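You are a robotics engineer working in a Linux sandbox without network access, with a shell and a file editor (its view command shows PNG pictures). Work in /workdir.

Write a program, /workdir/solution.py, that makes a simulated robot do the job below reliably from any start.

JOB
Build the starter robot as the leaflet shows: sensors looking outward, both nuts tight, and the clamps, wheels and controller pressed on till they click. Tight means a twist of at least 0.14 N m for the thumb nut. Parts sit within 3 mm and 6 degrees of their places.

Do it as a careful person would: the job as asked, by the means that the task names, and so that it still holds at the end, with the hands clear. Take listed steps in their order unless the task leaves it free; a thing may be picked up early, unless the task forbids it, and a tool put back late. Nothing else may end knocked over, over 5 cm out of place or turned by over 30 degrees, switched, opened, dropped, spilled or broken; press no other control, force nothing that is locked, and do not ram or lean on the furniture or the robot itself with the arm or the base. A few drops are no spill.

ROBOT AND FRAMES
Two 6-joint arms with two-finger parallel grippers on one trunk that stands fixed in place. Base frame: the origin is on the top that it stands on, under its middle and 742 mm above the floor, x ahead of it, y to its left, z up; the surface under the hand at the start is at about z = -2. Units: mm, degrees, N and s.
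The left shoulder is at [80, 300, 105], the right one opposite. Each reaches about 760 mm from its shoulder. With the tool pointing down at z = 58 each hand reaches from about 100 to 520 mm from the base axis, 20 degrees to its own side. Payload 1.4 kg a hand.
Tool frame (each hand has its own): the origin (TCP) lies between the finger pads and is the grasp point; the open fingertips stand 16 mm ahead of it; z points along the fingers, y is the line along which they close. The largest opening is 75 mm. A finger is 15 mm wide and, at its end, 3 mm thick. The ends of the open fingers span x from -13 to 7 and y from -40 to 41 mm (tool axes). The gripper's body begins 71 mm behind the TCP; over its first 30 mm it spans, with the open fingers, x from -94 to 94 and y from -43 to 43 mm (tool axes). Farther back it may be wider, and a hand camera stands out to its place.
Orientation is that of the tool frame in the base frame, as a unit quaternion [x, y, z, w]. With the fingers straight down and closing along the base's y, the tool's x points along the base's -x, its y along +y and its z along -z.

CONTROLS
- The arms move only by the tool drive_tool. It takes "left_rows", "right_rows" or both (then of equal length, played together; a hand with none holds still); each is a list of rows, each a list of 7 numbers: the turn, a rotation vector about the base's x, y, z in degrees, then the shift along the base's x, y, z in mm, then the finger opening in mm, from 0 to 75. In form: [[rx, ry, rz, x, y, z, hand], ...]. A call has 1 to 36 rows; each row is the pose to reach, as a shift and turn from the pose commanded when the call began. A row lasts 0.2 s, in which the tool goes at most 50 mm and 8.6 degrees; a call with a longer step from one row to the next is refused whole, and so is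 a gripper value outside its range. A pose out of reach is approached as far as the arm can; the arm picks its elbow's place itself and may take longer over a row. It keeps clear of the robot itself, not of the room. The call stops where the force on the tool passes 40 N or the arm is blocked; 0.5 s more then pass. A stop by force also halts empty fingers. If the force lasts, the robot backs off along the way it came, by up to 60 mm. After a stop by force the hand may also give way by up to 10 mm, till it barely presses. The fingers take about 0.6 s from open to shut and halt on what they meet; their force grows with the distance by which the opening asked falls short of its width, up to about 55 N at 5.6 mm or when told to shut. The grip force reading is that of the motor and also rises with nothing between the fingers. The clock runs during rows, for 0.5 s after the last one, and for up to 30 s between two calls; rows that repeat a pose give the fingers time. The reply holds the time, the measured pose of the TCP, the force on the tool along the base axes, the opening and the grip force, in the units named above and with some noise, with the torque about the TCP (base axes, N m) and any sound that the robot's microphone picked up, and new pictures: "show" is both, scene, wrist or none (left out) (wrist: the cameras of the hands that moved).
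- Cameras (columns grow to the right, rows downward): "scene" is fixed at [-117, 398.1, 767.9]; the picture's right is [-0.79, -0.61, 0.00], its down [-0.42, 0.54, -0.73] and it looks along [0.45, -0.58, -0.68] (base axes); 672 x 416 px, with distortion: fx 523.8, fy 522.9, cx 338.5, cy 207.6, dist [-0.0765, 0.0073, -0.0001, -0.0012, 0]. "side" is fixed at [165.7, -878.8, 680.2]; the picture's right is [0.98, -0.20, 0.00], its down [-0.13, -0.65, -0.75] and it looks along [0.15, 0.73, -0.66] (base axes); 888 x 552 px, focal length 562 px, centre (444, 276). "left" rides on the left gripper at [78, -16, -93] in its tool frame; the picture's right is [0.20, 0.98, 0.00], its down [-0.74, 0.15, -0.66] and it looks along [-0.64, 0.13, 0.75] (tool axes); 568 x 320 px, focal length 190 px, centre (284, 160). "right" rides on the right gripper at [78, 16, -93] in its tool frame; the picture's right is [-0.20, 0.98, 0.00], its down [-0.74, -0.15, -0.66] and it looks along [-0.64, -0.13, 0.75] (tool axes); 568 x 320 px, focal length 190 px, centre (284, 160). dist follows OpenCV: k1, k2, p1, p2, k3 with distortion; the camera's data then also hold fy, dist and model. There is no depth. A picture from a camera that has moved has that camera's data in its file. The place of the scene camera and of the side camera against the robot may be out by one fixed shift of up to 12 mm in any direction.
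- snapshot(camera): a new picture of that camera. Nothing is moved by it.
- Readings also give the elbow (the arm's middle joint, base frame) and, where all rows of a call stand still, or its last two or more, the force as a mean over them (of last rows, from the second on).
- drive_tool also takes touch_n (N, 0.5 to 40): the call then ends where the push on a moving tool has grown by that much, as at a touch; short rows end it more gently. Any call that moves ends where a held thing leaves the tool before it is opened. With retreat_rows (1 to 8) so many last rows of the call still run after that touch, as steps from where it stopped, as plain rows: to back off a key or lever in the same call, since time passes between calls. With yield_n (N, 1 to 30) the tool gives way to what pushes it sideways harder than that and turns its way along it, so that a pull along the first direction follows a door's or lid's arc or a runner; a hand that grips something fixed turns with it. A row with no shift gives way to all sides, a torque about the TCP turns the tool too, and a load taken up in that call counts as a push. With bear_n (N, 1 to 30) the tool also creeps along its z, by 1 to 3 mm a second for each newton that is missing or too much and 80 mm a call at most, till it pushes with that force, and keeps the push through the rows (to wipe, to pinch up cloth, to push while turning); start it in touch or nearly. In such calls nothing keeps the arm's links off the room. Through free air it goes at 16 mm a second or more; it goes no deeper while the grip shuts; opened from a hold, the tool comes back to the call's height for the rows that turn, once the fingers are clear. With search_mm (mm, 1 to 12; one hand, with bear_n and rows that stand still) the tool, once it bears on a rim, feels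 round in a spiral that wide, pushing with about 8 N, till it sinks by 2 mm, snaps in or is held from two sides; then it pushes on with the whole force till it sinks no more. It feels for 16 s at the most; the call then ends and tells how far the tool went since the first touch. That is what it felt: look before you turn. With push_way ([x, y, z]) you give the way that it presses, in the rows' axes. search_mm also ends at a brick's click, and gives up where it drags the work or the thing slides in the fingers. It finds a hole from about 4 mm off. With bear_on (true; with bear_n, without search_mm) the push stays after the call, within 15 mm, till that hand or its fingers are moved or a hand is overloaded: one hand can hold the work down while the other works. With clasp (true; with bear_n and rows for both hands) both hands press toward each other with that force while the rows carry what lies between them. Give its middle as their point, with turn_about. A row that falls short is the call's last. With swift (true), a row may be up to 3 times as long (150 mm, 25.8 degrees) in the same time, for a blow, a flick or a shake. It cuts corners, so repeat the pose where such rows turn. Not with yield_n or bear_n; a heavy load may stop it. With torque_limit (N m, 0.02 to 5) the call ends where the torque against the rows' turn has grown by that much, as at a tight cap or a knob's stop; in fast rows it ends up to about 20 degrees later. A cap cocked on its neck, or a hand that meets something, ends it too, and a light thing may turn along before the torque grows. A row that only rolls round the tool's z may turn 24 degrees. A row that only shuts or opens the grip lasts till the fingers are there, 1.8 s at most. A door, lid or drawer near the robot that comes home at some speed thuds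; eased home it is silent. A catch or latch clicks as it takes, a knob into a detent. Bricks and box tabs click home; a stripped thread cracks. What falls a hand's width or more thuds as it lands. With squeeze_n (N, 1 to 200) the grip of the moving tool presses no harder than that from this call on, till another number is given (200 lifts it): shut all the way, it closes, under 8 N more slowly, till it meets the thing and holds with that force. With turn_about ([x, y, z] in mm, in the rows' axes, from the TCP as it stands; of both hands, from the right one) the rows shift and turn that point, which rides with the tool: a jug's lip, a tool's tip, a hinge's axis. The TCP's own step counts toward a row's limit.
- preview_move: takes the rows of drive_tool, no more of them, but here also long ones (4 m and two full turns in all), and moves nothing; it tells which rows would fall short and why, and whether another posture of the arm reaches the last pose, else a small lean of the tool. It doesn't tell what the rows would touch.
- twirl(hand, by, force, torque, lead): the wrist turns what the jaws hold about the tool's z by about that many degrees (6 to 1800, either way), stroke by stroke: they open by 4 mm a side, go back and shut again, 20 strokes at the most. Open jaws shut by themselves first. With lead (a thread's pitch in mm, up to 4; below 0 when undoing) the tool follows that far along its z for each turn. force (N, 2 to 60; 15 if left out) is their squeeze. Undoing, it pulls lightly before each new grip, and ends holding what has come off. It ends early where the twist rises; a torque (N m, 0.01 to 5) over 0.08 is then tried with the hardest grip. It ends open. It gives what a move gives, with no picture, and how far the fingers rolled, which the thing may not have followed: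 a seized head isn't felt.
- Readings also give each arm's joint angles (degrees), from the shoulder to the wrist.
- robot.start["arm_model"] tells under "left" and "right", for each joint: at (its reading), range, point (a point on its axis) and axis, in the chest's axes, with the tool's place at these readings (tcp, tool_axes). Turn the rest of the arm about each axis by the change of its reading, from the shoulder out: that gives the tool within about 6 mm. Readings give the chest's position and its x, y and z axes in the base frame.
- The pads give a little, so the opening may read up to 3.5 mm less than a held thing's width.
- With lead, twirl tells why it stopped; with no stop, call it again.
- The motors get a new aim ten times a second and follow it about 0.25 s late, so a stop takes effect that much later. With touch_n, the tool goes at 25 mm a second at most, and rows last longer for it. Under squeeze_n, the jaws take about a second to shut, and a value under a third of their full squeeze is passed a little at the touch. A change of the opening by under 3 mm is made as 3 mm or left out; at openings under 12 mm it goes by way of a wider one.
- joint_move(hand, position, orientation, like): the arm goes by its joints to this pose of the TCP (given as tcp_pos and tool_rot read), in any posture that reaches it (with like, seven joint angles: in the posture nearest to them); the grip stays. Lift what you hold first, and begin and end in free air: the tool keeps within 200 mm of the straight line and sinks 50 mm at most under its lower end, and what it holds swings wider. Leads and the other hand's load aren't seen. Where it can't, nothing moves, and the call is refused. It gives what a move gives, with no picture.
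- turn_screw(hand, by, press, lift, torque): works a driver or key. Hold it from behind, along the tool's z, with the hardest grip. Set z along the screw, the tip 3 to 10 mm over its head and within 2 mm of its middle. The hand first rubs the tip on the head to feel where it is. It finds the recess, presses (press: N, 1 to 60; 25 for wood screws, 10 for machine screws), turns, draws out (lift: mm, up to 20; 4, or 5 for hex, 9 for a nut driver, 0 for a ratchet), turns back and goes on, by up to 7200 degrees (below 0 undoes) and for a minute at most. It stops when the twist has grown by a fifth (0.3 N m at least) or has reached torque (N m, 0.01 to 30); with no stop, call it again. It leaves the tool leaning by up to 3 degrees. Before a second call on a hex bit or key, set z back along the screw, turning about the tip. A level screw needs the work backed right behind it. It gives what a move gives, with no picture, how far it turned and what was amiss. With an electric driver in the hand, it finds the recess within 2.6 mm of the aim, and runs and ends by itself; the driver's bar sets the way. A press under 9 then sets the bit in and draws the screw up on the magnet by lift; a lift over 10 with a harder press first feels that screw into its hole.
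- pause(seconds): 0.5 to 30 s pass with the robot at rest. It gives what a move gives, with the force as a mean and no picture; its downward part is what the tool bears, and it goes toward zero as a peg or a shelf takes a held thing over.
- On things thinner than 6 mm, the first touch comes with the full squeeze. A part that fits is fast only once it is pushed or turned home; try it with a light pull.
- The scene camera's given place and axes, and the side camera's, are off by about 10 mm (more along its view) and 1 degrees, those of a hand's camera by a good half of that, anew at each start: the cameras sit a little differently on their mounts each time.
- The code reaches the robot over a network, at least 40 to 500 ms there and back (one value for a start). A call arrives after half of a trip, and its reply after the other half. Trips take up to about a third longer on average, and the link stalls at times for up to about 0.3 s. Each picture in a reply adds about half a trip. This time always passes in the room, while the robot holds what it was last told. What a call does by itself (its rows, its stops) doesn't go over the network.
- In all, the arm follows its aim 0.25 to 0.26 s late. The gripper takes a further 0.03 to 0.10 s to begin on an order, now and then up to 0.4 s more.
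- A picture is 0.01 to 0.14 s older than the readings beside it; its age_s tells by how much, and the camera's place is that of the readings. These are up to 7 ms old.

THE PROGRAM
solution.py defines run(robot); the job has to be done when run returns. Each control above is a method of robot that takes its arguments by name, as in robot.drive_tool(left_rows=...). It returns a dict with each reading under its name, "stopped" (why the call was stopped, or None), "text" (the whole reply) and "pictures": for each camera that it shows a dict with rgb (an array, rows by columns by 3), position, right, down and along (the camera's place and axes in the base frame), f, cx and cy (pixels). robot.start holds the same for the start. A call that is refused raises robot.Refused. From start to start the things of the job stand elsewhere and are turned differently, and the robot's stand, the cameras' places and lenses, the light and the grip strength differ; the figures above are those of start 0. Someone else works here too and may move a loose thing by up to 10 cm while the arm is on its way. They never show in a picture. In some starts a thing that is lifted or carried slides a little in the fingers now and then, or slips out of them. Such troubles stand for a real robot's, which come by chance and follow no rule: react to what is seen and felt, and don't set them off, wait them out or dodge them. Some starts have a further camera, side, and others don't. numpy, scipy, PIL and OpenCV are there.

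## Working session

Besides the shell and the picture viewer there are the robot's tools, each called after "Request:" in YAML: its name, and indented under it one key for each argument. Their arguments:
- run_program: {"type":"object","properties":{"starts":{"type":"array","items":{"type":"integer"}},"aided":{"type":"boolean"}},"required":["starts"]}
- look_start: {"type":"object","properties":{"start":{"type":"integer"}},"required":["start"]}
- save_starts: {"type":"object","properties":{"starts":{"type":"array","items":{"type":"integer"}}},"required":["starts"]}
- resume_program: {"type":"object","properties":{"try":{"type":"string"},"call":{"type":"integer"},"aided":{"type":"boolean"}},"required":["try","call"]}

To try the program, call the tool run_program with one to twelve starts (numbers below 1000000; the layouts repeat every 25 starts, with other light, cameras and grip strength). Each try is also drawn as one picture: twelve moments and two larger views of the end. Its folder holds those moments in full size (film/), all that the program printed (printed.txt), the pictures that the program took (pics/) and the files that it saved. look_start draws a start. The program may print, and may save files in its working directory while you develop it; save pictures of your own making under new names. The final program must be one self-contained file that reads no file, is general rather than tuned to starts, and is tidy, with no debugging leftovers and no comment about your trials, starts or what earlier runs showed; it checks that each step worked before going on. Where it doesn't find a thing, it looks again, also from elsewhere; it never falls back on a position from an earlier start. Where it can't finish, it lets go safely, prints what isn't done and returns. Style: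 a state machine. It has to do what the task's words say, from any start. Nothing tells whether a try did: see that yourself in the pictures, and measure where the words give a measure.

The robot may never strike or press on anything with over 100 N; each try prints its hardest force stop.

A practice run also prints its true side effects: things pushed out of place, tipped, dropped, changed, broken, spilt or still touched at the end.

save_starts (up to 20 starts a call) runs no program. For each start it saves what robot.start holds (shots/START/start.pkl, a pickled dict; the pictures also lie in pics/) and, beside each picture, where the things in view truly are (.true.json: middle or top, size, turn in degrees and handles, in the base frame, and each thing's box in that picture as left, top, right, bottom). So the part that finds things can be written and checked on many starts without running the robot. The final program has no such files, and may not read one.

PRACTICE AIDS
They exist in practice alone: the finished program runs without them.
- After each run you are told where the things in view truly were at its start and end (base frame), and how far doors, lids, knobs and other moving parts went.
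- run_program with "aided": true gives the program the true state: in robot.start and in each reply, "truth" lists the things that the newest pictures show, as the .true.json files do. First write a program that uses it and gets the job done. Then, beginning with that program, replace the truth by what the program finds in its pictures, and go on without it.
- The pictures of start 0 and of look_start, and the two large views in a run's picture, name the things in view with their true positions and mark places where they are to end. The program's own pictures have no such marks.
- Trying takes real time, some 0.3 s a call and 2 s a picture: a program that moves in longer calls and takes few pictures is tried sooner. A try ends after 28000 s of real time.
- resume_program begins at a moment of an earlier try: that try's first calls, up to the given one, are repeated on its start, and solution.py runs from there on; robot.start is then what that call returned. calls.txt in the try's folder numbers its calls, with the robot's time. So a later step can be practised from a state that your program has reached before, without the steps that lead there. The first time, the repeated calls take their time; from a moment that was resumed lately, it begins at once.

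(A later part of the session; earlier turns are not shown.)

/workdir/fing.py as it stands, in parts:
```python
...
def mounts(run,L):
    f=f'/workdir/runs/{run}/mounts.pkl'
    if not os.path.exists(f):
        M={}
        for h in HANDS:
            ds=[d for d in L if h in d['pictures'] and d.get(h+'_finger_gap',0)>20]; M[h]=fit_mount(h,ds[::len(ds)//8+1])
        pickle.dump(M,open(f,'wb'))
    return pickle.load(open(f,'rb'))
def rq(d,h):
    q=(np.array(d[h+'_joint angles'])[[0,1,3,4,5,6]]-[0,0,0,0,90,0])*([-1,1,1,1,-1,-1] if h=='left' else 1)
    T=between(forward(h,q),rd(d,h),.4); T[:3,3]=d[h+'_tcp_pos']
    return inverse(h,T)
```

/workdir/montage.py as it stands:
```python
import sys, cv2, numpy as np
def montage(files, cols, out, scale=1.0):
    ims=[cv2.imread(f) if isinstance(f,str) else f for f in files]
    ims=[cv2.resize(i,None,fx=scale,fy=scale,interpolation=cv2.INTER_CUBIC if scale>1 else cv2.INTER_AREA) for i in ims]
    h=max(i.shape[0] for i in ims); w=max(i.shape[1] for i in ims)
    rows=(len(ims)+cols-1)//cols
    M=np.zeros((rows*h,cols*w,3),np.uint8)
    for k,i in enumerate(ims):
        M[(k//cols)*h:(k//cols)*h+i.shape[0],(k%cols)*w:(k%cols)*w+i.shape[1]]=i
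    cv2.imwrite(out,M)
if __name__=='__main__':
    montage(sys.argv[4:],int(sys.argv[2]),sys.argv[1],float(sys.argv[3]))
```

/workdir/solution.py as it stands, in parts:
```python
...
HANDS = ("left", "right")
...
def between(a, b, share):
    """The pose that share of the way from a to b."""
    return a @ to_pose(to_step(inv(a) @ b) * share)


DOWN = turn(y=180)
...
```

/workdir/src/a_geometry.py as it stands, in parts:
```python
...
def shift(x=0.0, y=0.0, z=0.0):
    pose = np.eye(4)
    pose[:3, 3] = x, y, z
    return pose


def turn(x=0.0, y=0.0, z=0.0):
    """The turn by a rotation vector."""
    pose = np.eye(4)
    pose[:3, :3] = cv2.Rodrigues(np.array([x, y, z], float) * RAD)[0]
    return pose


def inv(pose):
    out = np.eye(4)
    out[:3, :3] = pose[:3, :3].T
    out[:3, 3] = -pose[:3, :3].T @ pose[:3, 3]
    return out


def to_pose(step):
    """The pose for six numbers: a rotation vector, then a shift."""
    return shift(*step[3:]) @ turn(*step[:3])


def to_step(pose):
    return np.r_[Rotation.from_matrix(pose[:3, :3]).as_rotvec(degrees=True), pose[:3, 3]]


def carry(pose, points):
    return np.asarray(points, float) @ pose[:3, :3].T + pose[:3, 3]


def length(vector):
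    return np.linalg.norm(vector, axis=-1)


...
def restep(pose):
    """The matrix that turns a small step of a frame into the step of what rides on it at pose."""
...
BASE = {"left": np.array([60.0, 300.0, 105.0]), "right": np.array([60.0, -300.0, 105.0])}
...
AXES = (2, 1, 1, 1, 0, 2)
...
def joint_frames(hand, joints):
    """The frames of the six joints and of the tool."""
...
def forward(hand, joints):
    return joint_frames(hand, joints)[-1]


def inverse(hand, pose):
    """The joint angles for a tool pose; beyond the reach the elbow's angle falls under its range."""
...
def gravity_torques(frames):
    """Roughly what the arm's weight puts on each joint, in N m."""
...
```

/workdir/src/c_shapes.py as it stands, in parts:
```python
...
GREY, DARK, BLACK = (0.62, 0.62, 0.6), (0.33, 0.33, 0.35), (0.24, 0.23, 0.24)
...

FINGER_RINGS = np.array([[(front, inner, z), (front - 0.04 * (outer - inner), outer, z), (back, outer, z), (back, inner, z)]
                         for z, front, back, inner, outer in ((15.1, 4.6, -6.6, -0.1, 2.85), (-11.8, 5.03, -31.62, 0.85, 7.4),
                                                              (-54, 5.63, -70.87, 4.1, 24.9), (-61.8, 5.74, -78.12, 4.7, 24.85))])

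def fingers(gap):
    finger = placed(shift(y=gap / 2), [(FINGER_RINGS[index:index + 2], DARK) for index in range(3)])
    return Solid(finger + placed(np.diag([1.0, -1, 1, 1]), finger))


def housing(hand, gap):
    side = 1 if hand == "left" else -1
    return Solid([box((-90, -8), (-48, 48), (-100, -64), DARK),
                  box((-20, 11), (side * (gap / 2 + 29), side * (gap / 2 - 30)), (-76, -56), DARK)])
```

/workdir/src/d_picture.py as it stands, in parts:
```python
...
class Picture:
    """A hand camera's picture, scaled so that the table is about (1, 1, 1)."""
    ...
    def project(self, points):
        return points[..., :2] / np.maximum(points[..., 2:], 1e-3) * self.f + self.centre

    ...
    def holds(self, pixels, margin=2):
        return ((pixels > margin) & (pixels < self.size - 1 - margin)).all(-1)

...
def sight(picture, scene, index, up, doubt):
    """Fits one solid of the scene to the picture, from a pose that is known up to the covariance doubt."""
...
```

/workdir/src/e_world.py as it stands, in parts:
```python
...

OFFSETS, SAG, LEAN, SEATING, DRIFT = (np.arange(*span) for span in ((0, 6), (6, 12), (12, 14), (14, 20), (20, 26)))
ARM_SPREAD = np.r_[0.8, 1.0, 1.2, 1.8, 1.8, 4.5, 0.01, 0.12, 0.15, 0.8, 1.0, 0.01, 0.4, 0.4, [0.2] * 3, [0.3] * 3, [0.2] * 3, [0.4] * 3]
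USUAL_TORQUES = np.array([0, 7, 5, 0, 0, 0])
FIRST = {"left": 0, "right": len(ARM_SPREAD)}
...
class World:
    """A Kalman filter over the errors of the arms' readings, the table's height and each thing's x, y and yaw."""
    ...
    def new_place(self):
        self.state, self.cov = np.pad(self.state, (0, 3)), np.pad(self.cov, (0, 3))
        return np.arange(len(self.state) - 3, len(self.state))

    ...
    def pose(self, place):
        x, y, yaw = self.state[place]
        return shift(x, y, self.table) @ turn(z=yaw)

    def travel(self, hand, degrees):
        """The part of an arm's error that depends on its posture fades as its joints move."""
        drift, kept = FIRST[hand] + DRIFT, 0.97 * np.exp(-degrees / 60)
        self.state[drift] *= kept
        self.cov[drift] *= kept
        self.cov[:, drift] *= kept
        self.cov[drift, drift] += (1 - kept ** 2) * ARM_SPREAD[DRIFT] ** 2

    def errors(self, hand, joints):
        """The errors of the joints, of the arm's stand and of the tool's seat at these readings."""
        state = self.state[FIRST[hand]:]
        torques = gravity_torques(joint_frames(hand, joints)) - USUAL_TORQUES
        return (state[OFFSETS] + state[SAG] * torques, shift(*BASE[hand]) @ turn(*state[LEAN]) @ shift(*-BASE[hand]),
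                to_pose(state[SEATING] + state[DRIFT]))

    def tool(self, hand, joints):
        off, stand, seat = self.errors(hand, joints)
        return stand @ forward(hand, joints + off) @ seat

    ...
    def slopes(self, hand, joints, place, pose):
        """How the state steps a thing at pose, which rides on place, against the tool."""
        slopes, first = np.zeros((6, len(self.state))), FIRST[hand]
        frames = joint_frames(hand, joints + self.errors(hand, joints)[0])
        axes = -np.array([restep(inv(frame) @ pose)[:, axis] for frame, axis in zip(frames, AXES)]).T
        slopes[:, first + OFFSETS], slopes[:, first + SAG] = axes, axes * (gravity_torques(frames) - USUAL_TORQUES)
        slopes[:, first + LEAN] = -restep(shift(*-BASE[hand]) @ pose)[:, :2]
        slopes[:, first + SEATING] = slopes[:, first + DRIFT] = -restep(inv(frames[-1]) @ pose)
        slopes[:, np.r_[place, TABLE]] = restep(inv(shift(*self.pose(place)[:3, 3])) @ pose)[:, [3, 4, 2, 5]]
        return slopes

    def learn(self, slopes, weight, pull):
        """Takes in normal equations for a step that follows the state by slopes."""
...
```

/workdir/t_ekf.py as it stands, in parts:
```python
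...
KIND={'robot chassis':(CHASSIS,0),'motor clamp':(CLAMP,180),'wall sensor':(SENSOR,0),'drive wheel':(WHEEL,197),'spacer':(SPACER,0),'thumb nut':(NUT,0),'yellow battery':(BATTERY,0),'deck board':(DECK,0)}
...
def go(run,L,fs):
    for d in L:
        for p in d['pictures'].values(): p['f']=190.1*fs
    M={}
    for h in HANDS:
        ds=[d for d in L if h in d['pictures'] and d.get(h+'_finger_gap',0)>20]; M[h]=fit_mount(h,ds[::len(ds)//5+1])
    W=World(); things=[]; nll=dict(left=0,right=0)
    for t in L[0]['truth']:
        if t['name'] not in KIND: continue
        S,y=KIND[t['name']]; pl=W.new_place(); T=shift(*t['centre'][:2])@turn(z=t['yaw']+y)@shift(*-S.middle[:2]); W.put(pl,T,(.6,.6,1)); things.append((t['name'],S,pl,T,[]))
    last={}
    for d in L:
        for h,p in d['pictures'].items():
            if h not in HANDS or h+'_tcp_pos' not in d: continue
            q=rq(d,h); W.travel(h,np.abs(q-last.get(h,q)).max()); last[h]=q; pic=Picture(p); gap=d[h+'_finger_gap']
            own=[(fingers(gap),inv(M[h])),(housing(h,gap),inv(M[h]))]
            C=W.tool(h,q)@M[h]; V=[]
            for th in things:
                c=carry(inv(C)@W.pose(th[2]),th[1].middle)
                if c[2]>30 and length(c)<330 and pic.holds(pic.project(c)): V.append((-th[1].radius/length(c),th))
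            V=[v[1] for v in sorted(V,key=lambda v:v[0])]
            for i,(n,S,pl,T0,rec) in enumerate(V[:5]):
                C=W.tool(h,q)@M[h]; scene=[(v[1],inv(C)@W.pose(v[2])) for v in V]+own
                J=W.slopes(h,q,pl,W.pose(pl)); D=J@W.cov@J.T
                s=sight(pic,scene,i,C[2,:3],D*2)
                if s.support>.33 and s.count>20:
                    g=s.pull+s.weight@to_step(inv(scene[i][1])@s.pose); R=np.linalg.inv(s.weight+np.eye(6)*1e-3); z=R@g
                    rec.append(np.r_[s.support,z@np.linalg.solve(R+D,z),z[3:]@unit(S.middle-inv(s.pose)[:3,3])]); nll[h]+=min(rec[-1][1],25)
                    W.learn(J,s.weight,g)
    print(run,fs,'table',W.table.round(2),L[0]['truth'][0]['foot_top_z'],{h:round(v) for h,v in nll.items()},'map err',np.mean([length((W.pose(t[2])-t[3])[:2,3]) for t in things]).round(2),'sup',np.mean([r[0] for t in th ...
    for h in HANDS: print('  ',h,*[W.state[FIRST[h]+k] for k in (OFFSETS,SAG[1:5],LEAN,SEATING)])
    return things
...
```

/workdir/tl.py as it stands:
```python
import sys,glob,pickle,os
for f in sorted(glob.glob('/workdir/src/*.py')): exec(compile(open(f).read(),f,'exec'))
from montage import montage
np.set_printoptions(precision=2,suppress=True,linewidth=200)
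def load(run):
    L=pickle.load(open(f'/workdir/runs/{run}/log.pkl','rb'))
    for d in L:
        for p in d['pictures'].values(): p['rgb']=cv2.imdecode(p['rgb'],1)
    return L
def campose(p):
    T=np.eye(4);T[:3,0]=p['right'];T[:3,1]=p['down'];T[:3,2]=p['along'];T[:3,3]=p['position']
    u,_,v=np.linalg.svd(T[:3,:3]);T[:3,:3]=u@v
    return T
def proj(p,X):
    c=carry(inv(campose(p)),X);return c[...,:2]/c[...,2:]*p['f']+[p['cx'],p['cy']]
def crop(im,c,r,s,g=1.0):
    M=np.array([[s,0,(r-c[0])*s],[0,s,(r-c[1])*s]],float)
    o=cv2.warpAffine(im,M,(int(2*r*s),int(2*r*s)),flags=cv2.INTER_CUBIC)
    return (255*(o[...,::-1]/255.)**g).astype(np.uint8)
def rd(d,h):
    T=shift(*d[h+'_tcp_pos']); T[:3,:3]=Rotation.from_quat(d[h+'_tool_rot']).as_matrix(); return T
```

```bash
cd /workdir && cat > t_ekf2.py <<'E'
import sys
runs=sys.argv[1:]; sys.argv=sys.argv[:1]
from t_ekf import *
from scipy.optimize import least_squares
for run in runs:
    L=load(run); M=fing.mounts(run,L); W=World(); things=[]; obs=[]
    for t in L[0]['truth']:
        if t['name'] not in KIND: continue
        S,y=KIND[t['name']]; pl=W.new_place(); T=shift(*t['centre'][:2])@turn(z=t['yaw']+y)@shift(*-S.middle[:2]); W.put(pl,T,(2,2,2)); things.append((t['name'],S,pl,T,len(things)))
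    last={}; views=[]
    for k,d in enumerate(L):
        for h,p in d['pictures'].items():
            if h!='left' or h+'_tcp_pos' not in d: continue
            q=rq(d,h); W.travel(h,np.abs(q-last.get(h,q)).max()); last[h]=q; pic=Picture(p); gap=d[h+'_finger_gap']
            own=[(fingers(gap),inv(M[h])),(housing(h,gap),inv(M[h]))]
            C=W.tool(h,q)@M[h]; V=[]; o=[]
            for th in things:
                c=carry(inv(C)@W.pose(th[2]),th[1].middle)
                if c[2]>30 and length(c)<400 and pic.holds(pic.project(c)): V.append((-th[1].radius/length(c),th))
            V=[v[1] for v in sorted(V,key=lambda v:v[0])]
            for i,(n,S,pl,T0,idx) in enumerate(V):
                C=W.tool(h,q)@M[h]; scene=[(v[1],inv(C)@W.pose(v[2])) for v in V]+own
                J=W.slopes(h,q,pl,W.pose(pl)); D=J@W.cov@J.T
                s=sight(pic,scene,i,C[2,:3],D*4)
                if s.support>.38 and s.count>20:
                    o.append((idx,s.pose,s.weight,s.pull)); W.learn(J,s.weight,s.pull+s.weight@to_step(inv(scene[i][1])@s.pose))
            if len(o)>=3: views.append([q,W.tool(h,q)@M[h],o,q-rq(L[k-1],h)])
    z=L[0]['truth'][0]['foot_top_z'][0]; P=[shift(z=z)@t[3] for t in things]; P0=list(P); nv=len(views); N=6*nv+6*len(P)
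    for it in range(8):
        H=np.eye(N)*1e-6; g=np.zeros(N); chi=0;cnt=0
        for i,(q,C,o,dq) in enumerate(views):
            for j,T,w,pl in o:
                J=np.c_[-restep(inv(C)@P[j]),np.eye(6)]; ii=np.r_[6*i:6*i+6,6*nv+6*j:6*nv+6*j+6]; e=to_step(inv(inv(C)@P[j])@T)
                H[np.ix_(ii,ii)]+=J.T@w@J; g[ii]+=J.T@(pl+w@e)
        for j in range(len(P)):
            ii=np.r_[6*nv+6*j:6*nv+6*j+6]; w=1/np.array([.01,.01,.5,.3,.3,.1])**2; H[ii,ii]+=w; g[ii]+=w*to_step(inv(P[j])@P0[j])
        x=np.linalg.solve(H,g).reshape(-1,6)
        for i in range(nv): views[i][1]=views[i][1]@to_pose(x[i])
        P=[p@to_pose(v) for p,v in zip(P,x[nv:])]
    print(run,[ (t[0][:6],(p-p0)[:3,3].round(1).tolist()) for t,p,p0 in zip(things,P,P0)])
    Cv=np.linalg.inv(H)
    pickle.dump([(q,C@inv(M['left']),restep(inv(M['left']))@Cv[6*i:6*i+6,6*i:6*i+6]@restep(inv(M['left'])).T,dq) for i,(q,C,o,dq) in enumerate(views)],open(f'/tmp/{run}.pkl','wb'))
    for q,C,o,dq in sorted(views,key=lambda v:v[0][0])[::3]:
        X=C@inv(M['left']); print(q.round(0),inverse('left',X)-q,(X-forward('left',q))[:3,3])
E
python3 t_ekf2.py 008_start8 008_start12
```

```text
008_start8 [('robot ', [-0.2, -0.5, -0.9]), ('spacer', [0.4, -0.4, 0.0]), ('spacer', [0.1, -0.2, 0.0]), ('spacer', [-0.5, -0.2, 0.0]), ('spacer', [-0.1, 0.0, -0.0]), ('deck b', [-0.1, -0.2, 0.2]), ('yellow', [-0.2, 0.5, 0.4]), ('wall s', [-0.1, -0.2, 0.0]), ('wall s', [-0.4, 0.2, 0.1]), ('wall s', [0.2, -0.1, 0.0]), ('motor ', [0.1, 0.7, -0.0]), ('drive ', [0.1, 0.5, -0.3]), ('thumb ', [0.4, -0.2, 0.1]), ('motor ', [0.3, 0.0, 0.2])]
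[-70.  20.  98.  67. -21.  77.] [ 0.18 -0.6   1.8  -0.99 -1.35 -5.99] [-0.29  9.8  -1.8 ]
[ -48.   17.   94.   70.  -12. -100.] [-0.24 -0.36  0.92 -0.17 -1.27 -6.44] [ 3.35  1.43 -2.03]
[-48.  28.  80.  72.   0.   0.] [-0.17 -0.95  1.99 -0.87 -1.57 -6.12] [-4.02  2.76 -2.42]
[-48.  15.  98.  60.  10.  50.] [-0.04 -0.74  1.44 -0.4  -1.56 -5.72] [-4.57  7.13 -1.96]
[-39.   6. 116.  65. -21.  70.] [ 0.69 -1.09  1.18 -0.9  -0.95 -5.48] [-3.18  7.34  0.97]
[ -35.    4.  110.   68.  -12. -100.] [-0.03 -0.49  0.73 -0.15 -0.95 -6.18] [ 3.61  2.05 -0.93]
[-35.   2. 113.  58.   9.  50.] [ 0.37 -1.    1.31 -0.38 -1.18 -5.69] [-5.13  6.34 -1.07]
[-25.  21.  98.  67.  21. -76.] [-0.09 -0.37  0.42  0.04 -1.33 -6.  ] [ 2.81  0.83 -2.  ]
[-22.  26.  88.  79.   9. -34.] [ 0.04 -0.75  0.94 -0.65 -1.2  -6.05] [ 1.03 -0.52 -1.15]
[-11.  37.  74.  78.  -0.   0.] [ 0.21 -0.53  0.71 -0.67 -0.77 -5.84] [-0.09 -0.97 -0.1 ]
[-11.  13. 105.  54.   9.  50.] [ 0.64 -0.87  1.   -0.39 -0.58 -5.44] [-5.54  3.54  0.46]
[ -11.    0.  114.   68.  -12. -100.] [ 0.25 -0.23  0.29 -0.2  -0.5  -5.9 ] [ 4.56  2.87 -0.2 ]
[-10.   1. 118.  62.  12. 100.] [ 1.15 -0.67  0.75 -0.51 -0.37 -5.03] [-4.1   7.74 -0.23]
[ -7.  23.  99.  62. -21.  77.] [ 0.86 -0.69  0.67 -0.92 -0.15 -5.17] [-4.26  4.92  1.05]
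[ -2. -21. 137.  56.   9.  50.] [ 1.55 -1.02  0.9  -0.27 -0.02 -4.49] [-5.22  2.62 -1.12]
[ -2. -20. 136.  56.  -8. -49.] [ 0.5  -0.64  0.61 -0.33 -0.38 -5.73] [ 2.31 -0.07 -0.9 ]
[  1.  37.  76.  79.   9. -36.] [ 0.04 -0.27  0.12 -0.32 -0.83 -5.92] [ 3.71 -0.9  -0.04]
[11. 12. 97. 72. -0. 11.] [ 0.8  -0.82  0.84 -0.69 -0.11 -5.4 ] [-1.56 -0.22  0.11]
[11. 12. 97. 72. -0. 11.] [ 0.65 -0.66  0.68 -0.53 -0.17 -5.45] [-1.39 -0.79  0.15]
[ 12.  20. 105.  61.  21. -76.] [ 0.53  0.07 -0.27  0.16 -0.11 -5.17] [4.94 3.6  0.44]
[ 15.  -4. 120.  53.  -0.  -0.] [ 0.68 -0.32  0.53 -0.29  0.   -5.52] [-0.73 -1.49 -0.99]
[ 15.  17. 100.  55.  -9. -49.] [ 0.32  0.13 -0.18  0.17  0.01 -5.93] [3.86 0.16 0.09]
[ 15.  -3. 119.  57.  10.  50.] [ 1.09 -0.57  0.66 -0.41  0.3  -4.94] [-4.43  0.22 -0.47]
[ 19.  13. 110.  77.  11. -27.] [ 0.42 -0.22  0.08 -0.38 -0.41 -5.46] [ 3.67  0.23 -0.68]
[ 38.  -5. 133.  64.  20. -58.] [ 0.06  0.78 -0.59 -0.17 -0.28 -5.68] [ 6.25  3.4  -1.03]
008_start12 [('robot ', [0.0, -0.1, -0.7]), ('spacer', [0.4, -0.0, 0.0]), ('spacer', [0.1, -0.2, 0.1]), ('spacer', [-0.7, -0.2, -0.0]), ('spacer', [0.3, -0.4, 0.1]), ('deck b', [-0.0, 0.3, 0.1]), ('yellow', [0.2, 1.1, 0.1]), ('wall s', [0.1, 0.3, 0.2]), ('wall s', [0.3, -0.2, 0.1]), ('wall s', [-0.0, -0.4, 0.1]), ('motor ', [-0.5, 0.0, 0.2]), ('drive ', [0.1, 0.0, -0.2]), ('thumb ', [0.0, 0.0, 0.0]), ('motor ', [-0.3, -0.4, -0.0])]
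[-100.  -28.  135.   54.  -40.  -71.] [-0.22  0.17  1.26  0.39 -1.88  2.53] [ 6.28  8.14 -5.39]
[-83.  24.  94.  74.  -8.  35.] [ 1.03  0.39 -0.23  1.29 -0.93  3.19] [9.2  4.6  1.52]
[-79.  -2. 111.  62.  -1.  -7.] [ 0.12  0.42  0.25  1.33 -1.44  2.65] [ 5.29  8.2  -2.58]
[-73. -17. 128.  71. -15.  67.] [ 1.02  0.65 -0.15  0.95 -1.46  3.17] [6.67 4.38 1.63]
[-69.  24.  92.  72.  -0.   0.] [ 0.1   0.92 -0.5   1.33 -1.78  2.45] [ 5.82  5.96 -0.86]
[-67. -10. 118.  73.  -9. -94.] [-0.41  1.03 -0.36  1.15 -1.73  1.86] [ 1.3   5.83 -2.48]
[-61.  17. 103.  65. -21.  76.] [ 0.51  0.93 -0.81  1.26 -1.37  2.61] [5.75 2.96 1.34]
[-55.  24.  93.  75.   8. -35.] [-0.07  0.85 -0.88  1.3  -1.75  1.96] [ 3.28  5.43 -0.95]
[-53.  -2. 117.  53.  -0.   0.] [ 0.13  0.33  0.06  1.03 -1.34  2.65] [ 2.27  7.79 -1.62]
[-49.  35.  75.  83.  -9.  36.] [ 0.32  0.88 -1.15  1.33 -1.23  2.33] [5.36 4.1  1.56]
[-43.  13.  94.  88.  -4.  -3.] [-0.11  0.48 -0.79  1.12 -1.34  2.22] [2.89 4.3  2.79]
[-38.  10. 104.  58.  -9. -49.] [-0.12  0.68 -0.55  1.24 -1.23  2.19] [-0.74  5.8  -1.28]
[-38.  11. 103.  58.   9.  49.] [ 0.17  0.52 -0.47  1.26 -1.09  2.55] [ 1.86  5.38 -0.6 ]
[-36. -26. 129.  59.   3.   4.] [ 0.04  0.06  0.27  0.78 -1.04  2.61] [-0.45  6.65 -2.01]
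[-32. -20. 125.  67.  17.  56.] [ 0.4   0.32  0.01  0.96 -1.14  2.78] [ 1.19  6.09 -1.45]
[-24.  10.  98.  87.   5. -33.] [-0.49  0.4  -0.86  1.01 -1.25  1.8 ] [-0.11  3.2   2.02]
[-10.   1. 121.  62. -14.  74.] [ 0.55  1.32 -1.56  1.53 -0.17  2.85] [3.25 2.78 1.61]
[ 0. 20. 99. 73. -8. 34.] [-0.07  0.86 -1.5   1.57 -0.43  2.13] [1.92 2.23 3.08]
[  8. -23. 122.  71.  16.  53.] [ 0.12  0.43 -0.2   0.97 -0.37  2.23] [-2.09  2.16 -0.62]
[ 20.  -0. 118.  67.  18. 106.] [-0.34  1.16 -1.11  1.1  -0.39  2.25] [ 2.12 -0.1  -0.13]
```

```bash
cd /workdir && cat > t_ekf3.py <<'E'
from tl import *
for run in ('008_start8','008_start12'):
    V=pickle.load(open(f'/tmp/{run}.pkl','rb')); h='left'
    q0=np.median([inverse(h,X)-q for q,X,C,dq in V],0)
    rows=[]
    for q,X,C,dq in V:
        F=joint_frames(h,q+q0); T=F[-1]; A=np.array([restep(inv(f)@T)[:,a] for f,a in zip(F,AXES)]).T; B=restep(shift(*-BASE[h])@T); g=gravity_torques(F)
        rows.append((dict(off=A,lean=B[:,:2],base=B[:,3:],seat=np.eye(6)[:,[0,1,3,4,5]],sag=(A*(g-USUAL_TORQUES))[:,1:5],back=A*np.tanh(dq),play=(A*np.tanh(g/.1))[:,3:5],gain=A*(q-[-20,10,100,65,0,0])/100,link=np.c_[restep(inv(F[1])@T)[:,5],restep(inv(F[2])@T)[:,5]]),to_step(inv(T)@X),np.linalg.cholesky(np.linalg.inv(C+np.diag([.05]*3+[.1]*3)**2)).T))
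    for keys in ('off seat base','off seat base lean','off seat lean sag','off seat base lean sag','off seat base lean sag back','off seat base lean sag play','off seat base lean sag gain','off seat base lean sag link'):
        keys=keys.split(); J=np.vstack([w@np.hstack([f[k] for k in keys]) for f,e,w in rows]); r=np.hstack([w@e for f,e,w in rows])
        x=np.linalg.solve(J.T@J+np.eye(J.shape[1])*.1,J.T@r); res=np.array([e-np.hstack([f[k] for k in keys])@x for f,e,w in rows]); x[:6]+=q0
        print(run,np.sqrt((res**2).mean(0)),*[f'{k}{v}' for k,v in zip(keys,np.split(x,np.cumsum([rows[0][0][k].shape[1] for k in keys])))])
E
python3 t_ekf3.py
```

```text
008_start8 [0.44 0.53 0.22 0.79 0.76 0.9 ] off[-0.26 -0.25  0.9  -0.56 -0.44 -6.33] seat[-0.22 -0.17  1.56 -0.02 -2.41] base[ 2.95  4.27 -0.28]
008_start8 [0.11 0.26 0.13 0.53 0.56 0.44] off[-0.14  0.95  0.22 -0.02 -0.25 -6.2 ] seat[-0.2  -0.2   1.39  0.13 -2.57] base[ 0.9   4.2  -4.77] lean[-0.05 -1.5 ]
008_start8 [0.27 0.22 0.13 1.14 1.31 0.55] off[ 0.53  0.74  0.19  0.06 -0.28 -5.62] seat[-0.17 -0.13  1.69 -0.2   1.99] lean[ 0.19 -1.3 ] sag[0.03 0.06 0.96 1.14]
008_start8 [0.12 0.13 0.11 0.33 0.38 0.28] off[-0.13  0.89  0.24 -0.01 -0.27 -6.19] seat[-0.21 -0.1   1.59  0.07  1.01] base[ 0.8   4.12 -1.03] lean[-0.05 -1.46] sag[ 0.02 -0.01  0.86  0.98]
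008_start8 [0.1  0.13 0.08 0.34 0.35 0.27] off[-0.12  0.88  0.27 -0.04 -0.27 -6.2 ] seat[-0.21 -0.11  1.55  0.05 -0.25] base[ 0.81  4.14 -2.17] lean[-0.05 -1.45] sag[ 0.03 -0.03  0.79  0.73] back[-0.09 -0.02  0.01  0.03 -0.05 -0.04]
008_start8 [0.12 0.13 0.11 0.33 0.38 0.28] off[-0.13  0.89  0.25 -0.02 -0.27 -6.19] seat[-0.21 -0.11  1.58  0.07  1.06] base[ 0.79  4.12 -0.95] lean[-0.05 -1.46] sag[ 0.02 -0.    0.89  0.84] play[-0.01  0.03]
008_start8 [0.12 0.13 0.11 0.3  0.36 0.26] off[-0.14  0.9  -0.3   0.63 -0.27 -6.2 ] seat[-0.21 -0.16  1.43  0.06  1.67] base[ 0.64  4.18 -3.06] lean[-0.06 -1.47] sag[ 0.18 -0.09  0.91 -0.13] gain[-0.04 -1.54  0.37  0.1  -1.34 -0.06]
008_start8 [0.12 0.12 0.11 0.32 0.37 0.26] off[-0.14  0.66  0.29  0.2  -0.27 -6.2 ] seat[-0.21 -0.11  1.65  0.08  1.46] base[ 0.75  4.18 -2.18] lean[-0.06 -1.46] sag[0.06 0.01 0.8  1.14] link[1.01 0.98]
008_start12 [0.49 0.6  0.27 1.09 1.   0.92] off[-0.45  0.41 -0.13  1.64 -0.83  1.86] seat[-0.04 -0.36  1.69 -0.15 -3.63] base[ 7.51 -0.5  -3.57]
008_start12 [0.18 0.31 0.16 0.74 0.63 0.67] off[-0.35  0.83 -0.18  1.58 -0.71  1.93] seat[ 0.05 -0.16  1.36  0.01 -3.53] base[ 5.66 -0.43 -5.67] lean[-0.07 -1.11]
008_start12 [0.59 0.61 0.28 2.05 1.6  1.41] off[ 0.19  1.91 -0.22  0.79 -0.65  2.28] seat[0.11 0.08 1.04 0.01 0.52] lean[-0.23 -2.03] sag[-0.02  0.42  0.29  0.34]
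008_start12 [0.19 0.2  0.14 0.51 0.45 0.55] off[-0.31  0.81 -0.06  1.45 -0.71  1.96] seat[ 0.04 -0.13  1.58 -0.04 -0.53] base[ 5.42 -0.48 -1.93] lean[-0.03 -1.05] sag[0.03 0.07 0.56 0.69]
008_start12 [0.16 0.2  0.12 0.45 0.37 0.53] off[-0.3   0.87 -0.13  1.49 -0.72  1.95] seat[ 0.04 -0.13  1.48  0.02 -1.72] base[ 5.39 -0.41 -3.27] lean[-0.05 -1.07] sag[0.04 0.1  0.41 0.65] back[-0.13  0.    0.03  0.01 -0.04 -0.  ]
008_start12 [0.19 0.2  0.14 0.5  0.45 0.55] off[-0.3   0.79 -0.03  1.42 -0.71  1.97] seat[ 0.04 -0.15  1.5  -0.05 -0.67] base[ 5.41 -0.5  -1.96] lean[-0.02 -1.05] sag[0.03 0.06 0.42 0.34] play[0.06 0.05]
008_start12 [0.17 0.2  0.14 0.48 0.42 0.55] off[-0.32  0.76 -0.6   1.93 -0.71  1.96] seat[ 0.03 -0.14  1.62 -0.05  0.85] base[ 5.19 -0.29 -2.5 ] lean[-0.09 -1.1 ] sag[-0.32  0.41  0.02  0.64] gain[-0.03  5.24  0.37 -1.08 -0.48 -0.01]
008_start12 [0.19 0.19 0.14 0.47 0.45 0.54] off[-0.33  0.47  0.29  1.6  -0.72  1.95] seat[ 0.04 -0.12  1.74 -0.04  0.74] base[ 5.3  -0.27 -1.64] lean[-0.09 -1.09] sag[0.08 0.02 0.69 1.13] link[1.35 2.54]
```

```bash
cd /workdir
python3 - <<'E'
s=open('src/e_world.py').read()
a=s.index('OFFSETS, SAG'); b=s.index('USUAL_TORQUES =')
s=s[:a]+'''OFFSETS, SAG, STAND, SEATING, DRIFT = np.arange(30).reshape(5, 6)
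ARM_SPREAD = np.ravel([(0.8, 1.0, 1.2, 1.8, 1.5, 4.5), (0.01, 0.04, 0.05, 0.3, 0.35, 0.01), (0.9, 0.9, 0.01, 3.5, 3.5, 2.5),
                       (0.2, 0.2, 0.01, 0.25, 0.15, 0.5), (0.15, 0.15, 0.15, 0.35, 0.35, 0.35)])
USUAL_SAG = np.array([0, 0.03, 0.04, 0.75, 0.8, 0])
'''+s[b:]
s=s.replace("state[OFFSETS] + state[SAG] * torques, shift(*BASE[hand]) @ turn(*state[LEAN]) @ shift(*-BASE[hand]),\n                to_pose","state[OFFSETS] + (USUAL_SAG + state[SAG]) * torques,\n                shift(*BASE[hand]) @ to_pose(state[STAND]) @ shift(*-BASE[hand]), to_pose")
s=s.replace("slopes[:, first + LEAN] = -restep(shift(*-BASE[hand]) @ pose)[:, :2]","slopes[:, first + STAND] = -restep(shift(*-BASE[hand]) @ pose)")
open('src/e_world.py','w').write(s)
s=open('src/c_shapes.py').read()
s=s.replace("((15.1, 4.6, -6.6, -0.1, 2.85), (-11.8, 5.03, -31.62, 0.85, 7.4),","((16, 6.15, -5.05, -0.1, 2.85), (-10.9, 6.58, -30.07, 0.85, 7.4),").replace("(-54, 5.63, -70.87, 4.1, 24.9), (-61.8, 5.74, -78.12, 4.7, 24.85))","(-53.1, 7.18, -69.32, 4.1, 24.9), (-60.9, 7.29, -76.57, 4.7, 24.85))")
s=s.replace("box((-90, -8), (-48, 48), (-100, -64), DARK)","box((-88, -6), (-48, 48), (-100, -63), DARK)").replace("box((-20, 11), (side * (gap / 2 + 29), side * (gap / 2 - 30)), (-76, -56), DARK)","box((-18, 13), (side * (gap / 2 + 29), side * (gap / 2 - 30)), (-75, -55), DARK)")
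s=s.replace("FINGER_RINGS =",'''MOUNTS = {"left": to_pose([-34.2, -28.0, 74.85, 78.2, -15.5, -92.3]), "right": to_pose([-29.45, -36.05, 96.8, 78.8, 15.9, -93.4])}
FINGER_RINGS =''')
open('src/c_shapes.py','w').write(s)
E
cat > src/g_arms.py <<'E'
# ------------------------------------------------------------------ moving one arm

READING_SIGNS = {"left": np.array([-1, 1, 1, 1, -1, -1]), "right": np.ones(6)}
WIDE = 75.0


class Trouble(Exception):
    """A step did not work out."""


class Arm:
    """One arm: its readings, the pose that it was last told, and its camera. Poses given to it are true ones."""

    def __init__(self, hand, world, call):
        self.hand, self.world, self.call = hand, world, call
        self.joints = self.told = self.held = None
        self.gap = self.opening = WIDE
        self.force = self.torque = np.zeros(3)
        self.mount, self.synced = MOUNTS[hand], False

    def read(self, reply):
        angles = np.array(reply[self.hand + "_joint angles"])[[0, 1, 3, 4, 5, 6]] - (0, 0, 0, 0, 90, 0)
        pose = shift(*reply[self.hand + "_tcp_pos"])
        pose[:3, :3] = Rotation.from_quat(reply[self.hand + "_tool_rot"]).as_matrix()
        pose[:3, :3] = between(forward(self.hand, angles * READING_SIGNS[self.hand]), pose, 0.4)[:3, :3]
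        joints = inverse(self.hand, pose)
        if self.joints is None:
            self.joints, self.told = joints, pose
        if np.abs(joints - self.joints).max() > 0.3:
            self.world.travel(self.hand, np.abs(joints - self.joints).max())
        self.joints, self.gap = joints, reply[self.hand + "_finger_gap"]
        self.force = np.array(reply.get(self.hand + "_mean force", reply[self.hand + "_force"]))
        self.torque = np.array(reply[self.hand + "_torque"])

    @property
    def tool(self):
        return self.world.tool(self.hand, self.joints)

    @property
    def camera(self):
        return self.tool @ self.mount

    def as_read(self, pose):
        return forward(self.hand, self.world.joints(self.hand, pose))

    def play(self, poses, opening=None, **options):
        """One row for each pose, given as the readings would give it."""
        if opening is not None:
            self.opening = float(np.clip(opening, 0, WIDE))
        for first in range(0, len(poses), 36):
            part = poses[first:first + 36]
            rows = [np.r_[to_step(pose @ inv(self.told))[:3], pose[:3, 3] - self.told[:3, 3], self.opening].tolist() for pose in part]
            reply = self.call("drive_tool", **{self.hand + "_rows": rows}, **options)
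            cut_short = reply["stopped"] or "out of reach" in reply["text"]
            if cut_short or "bear_n" in options:
                self.told, self.synced = forward(self.hand, self.joints), False
                break
            self.told = part[-1]
        return reply

    def line(self, goal, pace=15.0):
        """The poses on the straight way from the one last told to goal, pace mm apart at most."""
        step = to_step(inv(self.told) @ goal)
        count = int(max(length(step[:3]) / min(8, pace / 2), length(step[3:]) / pace)) + 1
        return [between(self.told, goal, (index + 1) / count) for index in range(count)]

    def move(self, pose, pace=15.0, opening=None, **options):
        return self.play(self.line(self.as_read(pose), pace), opening, **options)

    def sync(self, pose):
        """Goes to a pose close by, so that the pose last told is known again."""
        self.told = self.as_read(pose)
        self.call("joint_move", hand=self.hand, position=self.told[:3, 3].tolist(),
                  orientation=Rotation.from_matrix(self.told[:3, :3]).as_quat().tolist())
        self.synced = True

    def grip(self, opening, **options):
        return self.play([self.told], opening, **options)


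E
mkdir -p dev && cat > dev/rec.py <<'E'


import pickle, time, traceback
class Rec:
    def __init__(s, robot):
        s.r=robot; s.start=robot.start; s.Refused=robot.Refused; s.log=[]; s.keep('start',{},robot.start)
    def keep(s,name,args,r):
        d={k:v for k,v in r.items() if k!='pictures'}
        d['pictures']={c:{k:v for k,v in p.items() if k!='rgb'} for c,p in r.get('pictures',{}).items()}
        s.log.append((name,args,d))
    def __getattr__(s,name):
        def f(**a):
            try: r=getattr(s.r,name)(**a)
            except s.Refused as e:
                s.log.append((name,a,{'refused':str(e)})); raise
            s.keep(name,a,r); return r
        return f
def run(robot):
    global REC
    REC=Rec(robot)
    try: main(REC)
    except Exception: print(traceback.format_exc())
    finally: pickle.dump(REC.log,open('log.pkl','wb'))
E
cat > mk.sh <<'E'
#!/bin/bash
cd /workdir; cat src/*.py dev/rec.py "$@" > solution.py && python3 -c "import solution"
E
chmod +x mk.sh
cat > exp/touch.py <<'E'
def main(robot):
    W=World(); arms={}
    def call(name,**a):
        r=getattr(robot,name)(**a)
        if 'clock' in r:
            for x in arms.values(): x.read(r)
        return r
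    for h in HANDS: arms[h]=Arm(h,W,call); arms[h].read(robot.start)
    A=arms['right']
    def rep(tag,r):
        T=forward('right',A.joints); print(tag,r['clock'],T[:3,3].round(1),'told',A.told[:3,3].round(1),'dq',(A.joints-inverse('right',A.told)).round(1),'F',A.force,A.torque,'|',r['stopped'],'|',r['text'][:r['text'].find('clock:')].replace('\n',' '),r['text'][r['text'].find('chest axes'):].split('\n')[1:])
    P=shift(330,-430,45)@turn(z=-25)@DOWN
    A.sync(shift(z=40)@P); rep('grip',A.grip(0,squeeze_n=20))
    for n,pace in ((1,5),(2,2),(4,2),(4,5),(8,2)):
        A.sync(P); rep('pause',call('pause',seconds=.5))
        r=A.move(shift(z=-50)@P,pace,touch_n=n); rep(f'touch {n} {pace}',r); rep(' pause',call('pause',seconds=.5))
        z=A.tool[2,3]
        rep(' up',A.play(A.line(shift(z=10)@A.told)))
    A.sync(P)
    for d in (6,3,1,0,-1,-2,-4,-6,-9,-12,-16,-20,-12,-6,-2,2):
        r=A.play(A.line(A.as_read(shift(z=z+d-45)@P))*1); r=A.play([A.told]*2); rep(f'press {d}',r)
        if r['stopped']: break
    for n in (4,10,25):
        A.sync(P); A.move(shift(z=z+5-45)@P); rep(f'bear {n}',A.play([A.told]*15,bear_n=n)); rep(' pause',call('pause',seconds=.5)); rep(' up',A.play(A.line(shift(z=15)@A.told)))
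    for pos,yaw,tilt in (((430,-470),-25,(0,-40)),((430,-470),-25,(0,-50)),((430,-470),-25,(0,-60)),((430,-470),-25,(0,-70)),((300,-440),55,(0,-50)),((330,-500),55,(0,40)),((330,-500),55,(0,50)),((330,-500),55,(0,60)),((330,-500),55,(0,70)),((330,-440),-35,(55,0)),((330,-440),-35,(70,0))):
        P=shift(*pos,100)@turn(z=yaw)@turn(*tilt)@DOWN
        print(inverse('right',P).round(0))
        try: A.sync(P)
        except robot.Refused as e: print(e); continue
        r=A.move(shift(z=-105)@P,4,touch_n=5); rep(f'tilt {tilt} {A.tool[2,:3].round(3)} h={A.tool[2,3]-z+16:.1f}',r)
        A.move(P)
E
./mk.sh exp/touch.py
```

```text
(no output)
```

Request:
run_program:
  starts: [8]
  aided: true

```text
start 8: the program ran to its end; ended at 187 s after 104 calls; force stops 0; side effects: none; picture: runs/013_start8/film.png
truly, at the start (base frame, mm): robot chassis middle [294.0, 136.0, 20.0], turned -70.0 degrees; square motor middle [323.0, 251.0, 3.0], turned 122.0 degrees; square motor middle [327.0, 24.0, 3.0], turned 90.0 degrees; spacer middle [433.0, 205.0, 7.0], turned 178.0 degrees; spacer middle [292.0, 44.0, 7.0], turned -46.0 degrees; spacer middle [112.0, 150.0, 7.0], turned 34.0 degrees; spacer middle [231.0, -297.0, 7.0], turned -31.0 degrees; deck board middle [403.0, 392.0, 12.0], turned -81.0 degrees; yellow battery middle [243.0, 293.0, 3.0], turned 134.0 degrees; wall sensor middle [140.0, -64.0, 9.0], turned -148.0 degrees; wall sensor middle [185.0, 40.0, 9.0], turned -169.0 degrees; wall sensor middle [354.0, -236.0, 9.0], turned 10.0 degrees; motor clamp middle [374.0, 497.0, 2.0], turned -141.0 degrees; drive wheel middle [313.0, 367.0, 19.0], turned -89.0 degrees; thumb nut middle [356.0, -43.0, 3.0], turned 20.0 degrees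; motor clamp middle [387.0, 238.0, 2.0], turned -178.0 degrees
truly, at the end (base frame, mm): robot chassis middle [294.0, 136.0, 20.0], turned -70.0 degrees; square motor middle [323.0, 251.0, 3.0], turned 122.0 degrees; square motor middle [327.0, 24.0, 3.0], turned 90.0 degrees; spacer middle [433.0, 205.0, 7.0], turned 178.0 degrees; spacer middle [292.0, 44.0, 7.0], turned -46.0 degrees; spacer middle [112.0, 150.0, 7.0], turned 34.0 degrees; spacer middle [231.0, -297.0, 7.0], turned -31.0 degrees; deck board middle [403.0, 392.0, 12.0], turned -81.0 degrees; yellow battery middle [243.0, 293.0, 3.0], turned 134.0 degrees; wall sensor middle [140.0, -64.0, 9.0], turned -148.0 degrees; wall sensor middle [185.0, 40.0, 9.0], turned -169.0 degrees; wall sensor middle [354.0, -236.0, 9.0], turned 10.0 degrees; motor clamp middle [374.0, 497.0, 2.0], turned -141.0 degrees; drive wheel middle [313.0, 367.0, 19.0], turned -89.0 degrees; thumb nut middle [356.0, -43.0, 3.0], turned 20.0 degrees; motor clamp middle [387.0, 238.0, 2.0], turned -178.0 degrees
nded pose now lies on the row's line, as far along as the tool got |  ["stopped in row 25 (right hand): the force on the tool changed by as much as was asked; the commanded pose now lies on the row's line, as far along as the tool got"]
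[-14.  27.  93.  77.  37. -63.]
tilt (0, 40) [ 0.642  0.004 -0.766] h=20.9 159.1 [ 328.7 -499.7   17.6] told [ 328.7 -499.7   17.6] dq [0. 0. 0. 0. 0. 0.] F [0.1 0.5 0.2] [ 0.01  0.01 -0.03] | stopped in row 25 (right hand): the force on the tool changed by as much as was asked; the commanded pose now lies on the row's line, as far along as the tool got |  ["stopped in row 25 (right hand): the force on the tool changed by as much as was asked; the commanded pose now lies on the row's line, as far along as the tool got"]
[-11.  33.  92.  81.  45. -56.]
tilt (0, 50) [ 0.765  0.006 -0.644] h=37.1 167.2 [ 327.5 -500.1   34.3] told [ 327.5 -500.1   34.3] dq [-0.  0.  0.  0.  0.  0.] F [0.8 0.6 0.2] [0.03 0.03 0.02] | stopped in row 21 (right hand): the force on the tool changed by as much as was asked; the commanded pose now lies on the row's line, as far along as the tool got |  ["stopped in row 21 (right hand): the force on the tool changed by as much as was asked; the commanded pose now lies on the row's line, as far along as the tool got"]
[-10.  39.  90.  88.  52. -47.]
tilt (0, 60) [ 0.864  0.004 -0.503] h=52.1 174.4 [ 326.8 -501.5   49.7] told [ 326.8 -501.5   49.7] dq [-0. -0.  0. -0.  0.  0.] F [ 0.  -0.2 -0.5] [ 0.06 -0.03 -0.02] | stopped in row 18 (right hand): the force on the tool changed by as much as was asked; the commanded pose now lies on the row's line, as far along as the tool got |  ["stopped in row 18 (right hand): the force on the tool changed by as much as was asked; the commanded pose now lies on the row's line, as far along as the tool got"]
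[ -9.  46.  87.  97.  58. -35.]
it found no way there; nothing moved
[-51.  28.  93.  80. -52. -26.]
tilt (55, 0) [ 0.006  0.824 -0.567] h=12.3 184.4 [ 328.8 -437.9    9.3] told [ 328.8 -437.9    9.3] dq [ 0.  0. -0. -0. -0.  0.] F [-0.4  0.1  0. ] [ 0.02  0.03 -0.03] | stopped in row 27 (right hand): the force on the tool changed by as much as was asked; the commanded pose now lies on the row's line, as far along as the tool got |  ["stopped in row 27 (right hand): the force on the tool changed by as much as was asked; the commanded pose now lies on the row's line, as far along as the tool got"]
[-54.  38.  89.  94. -63. -44.]
it found no way there; nothing moved
```

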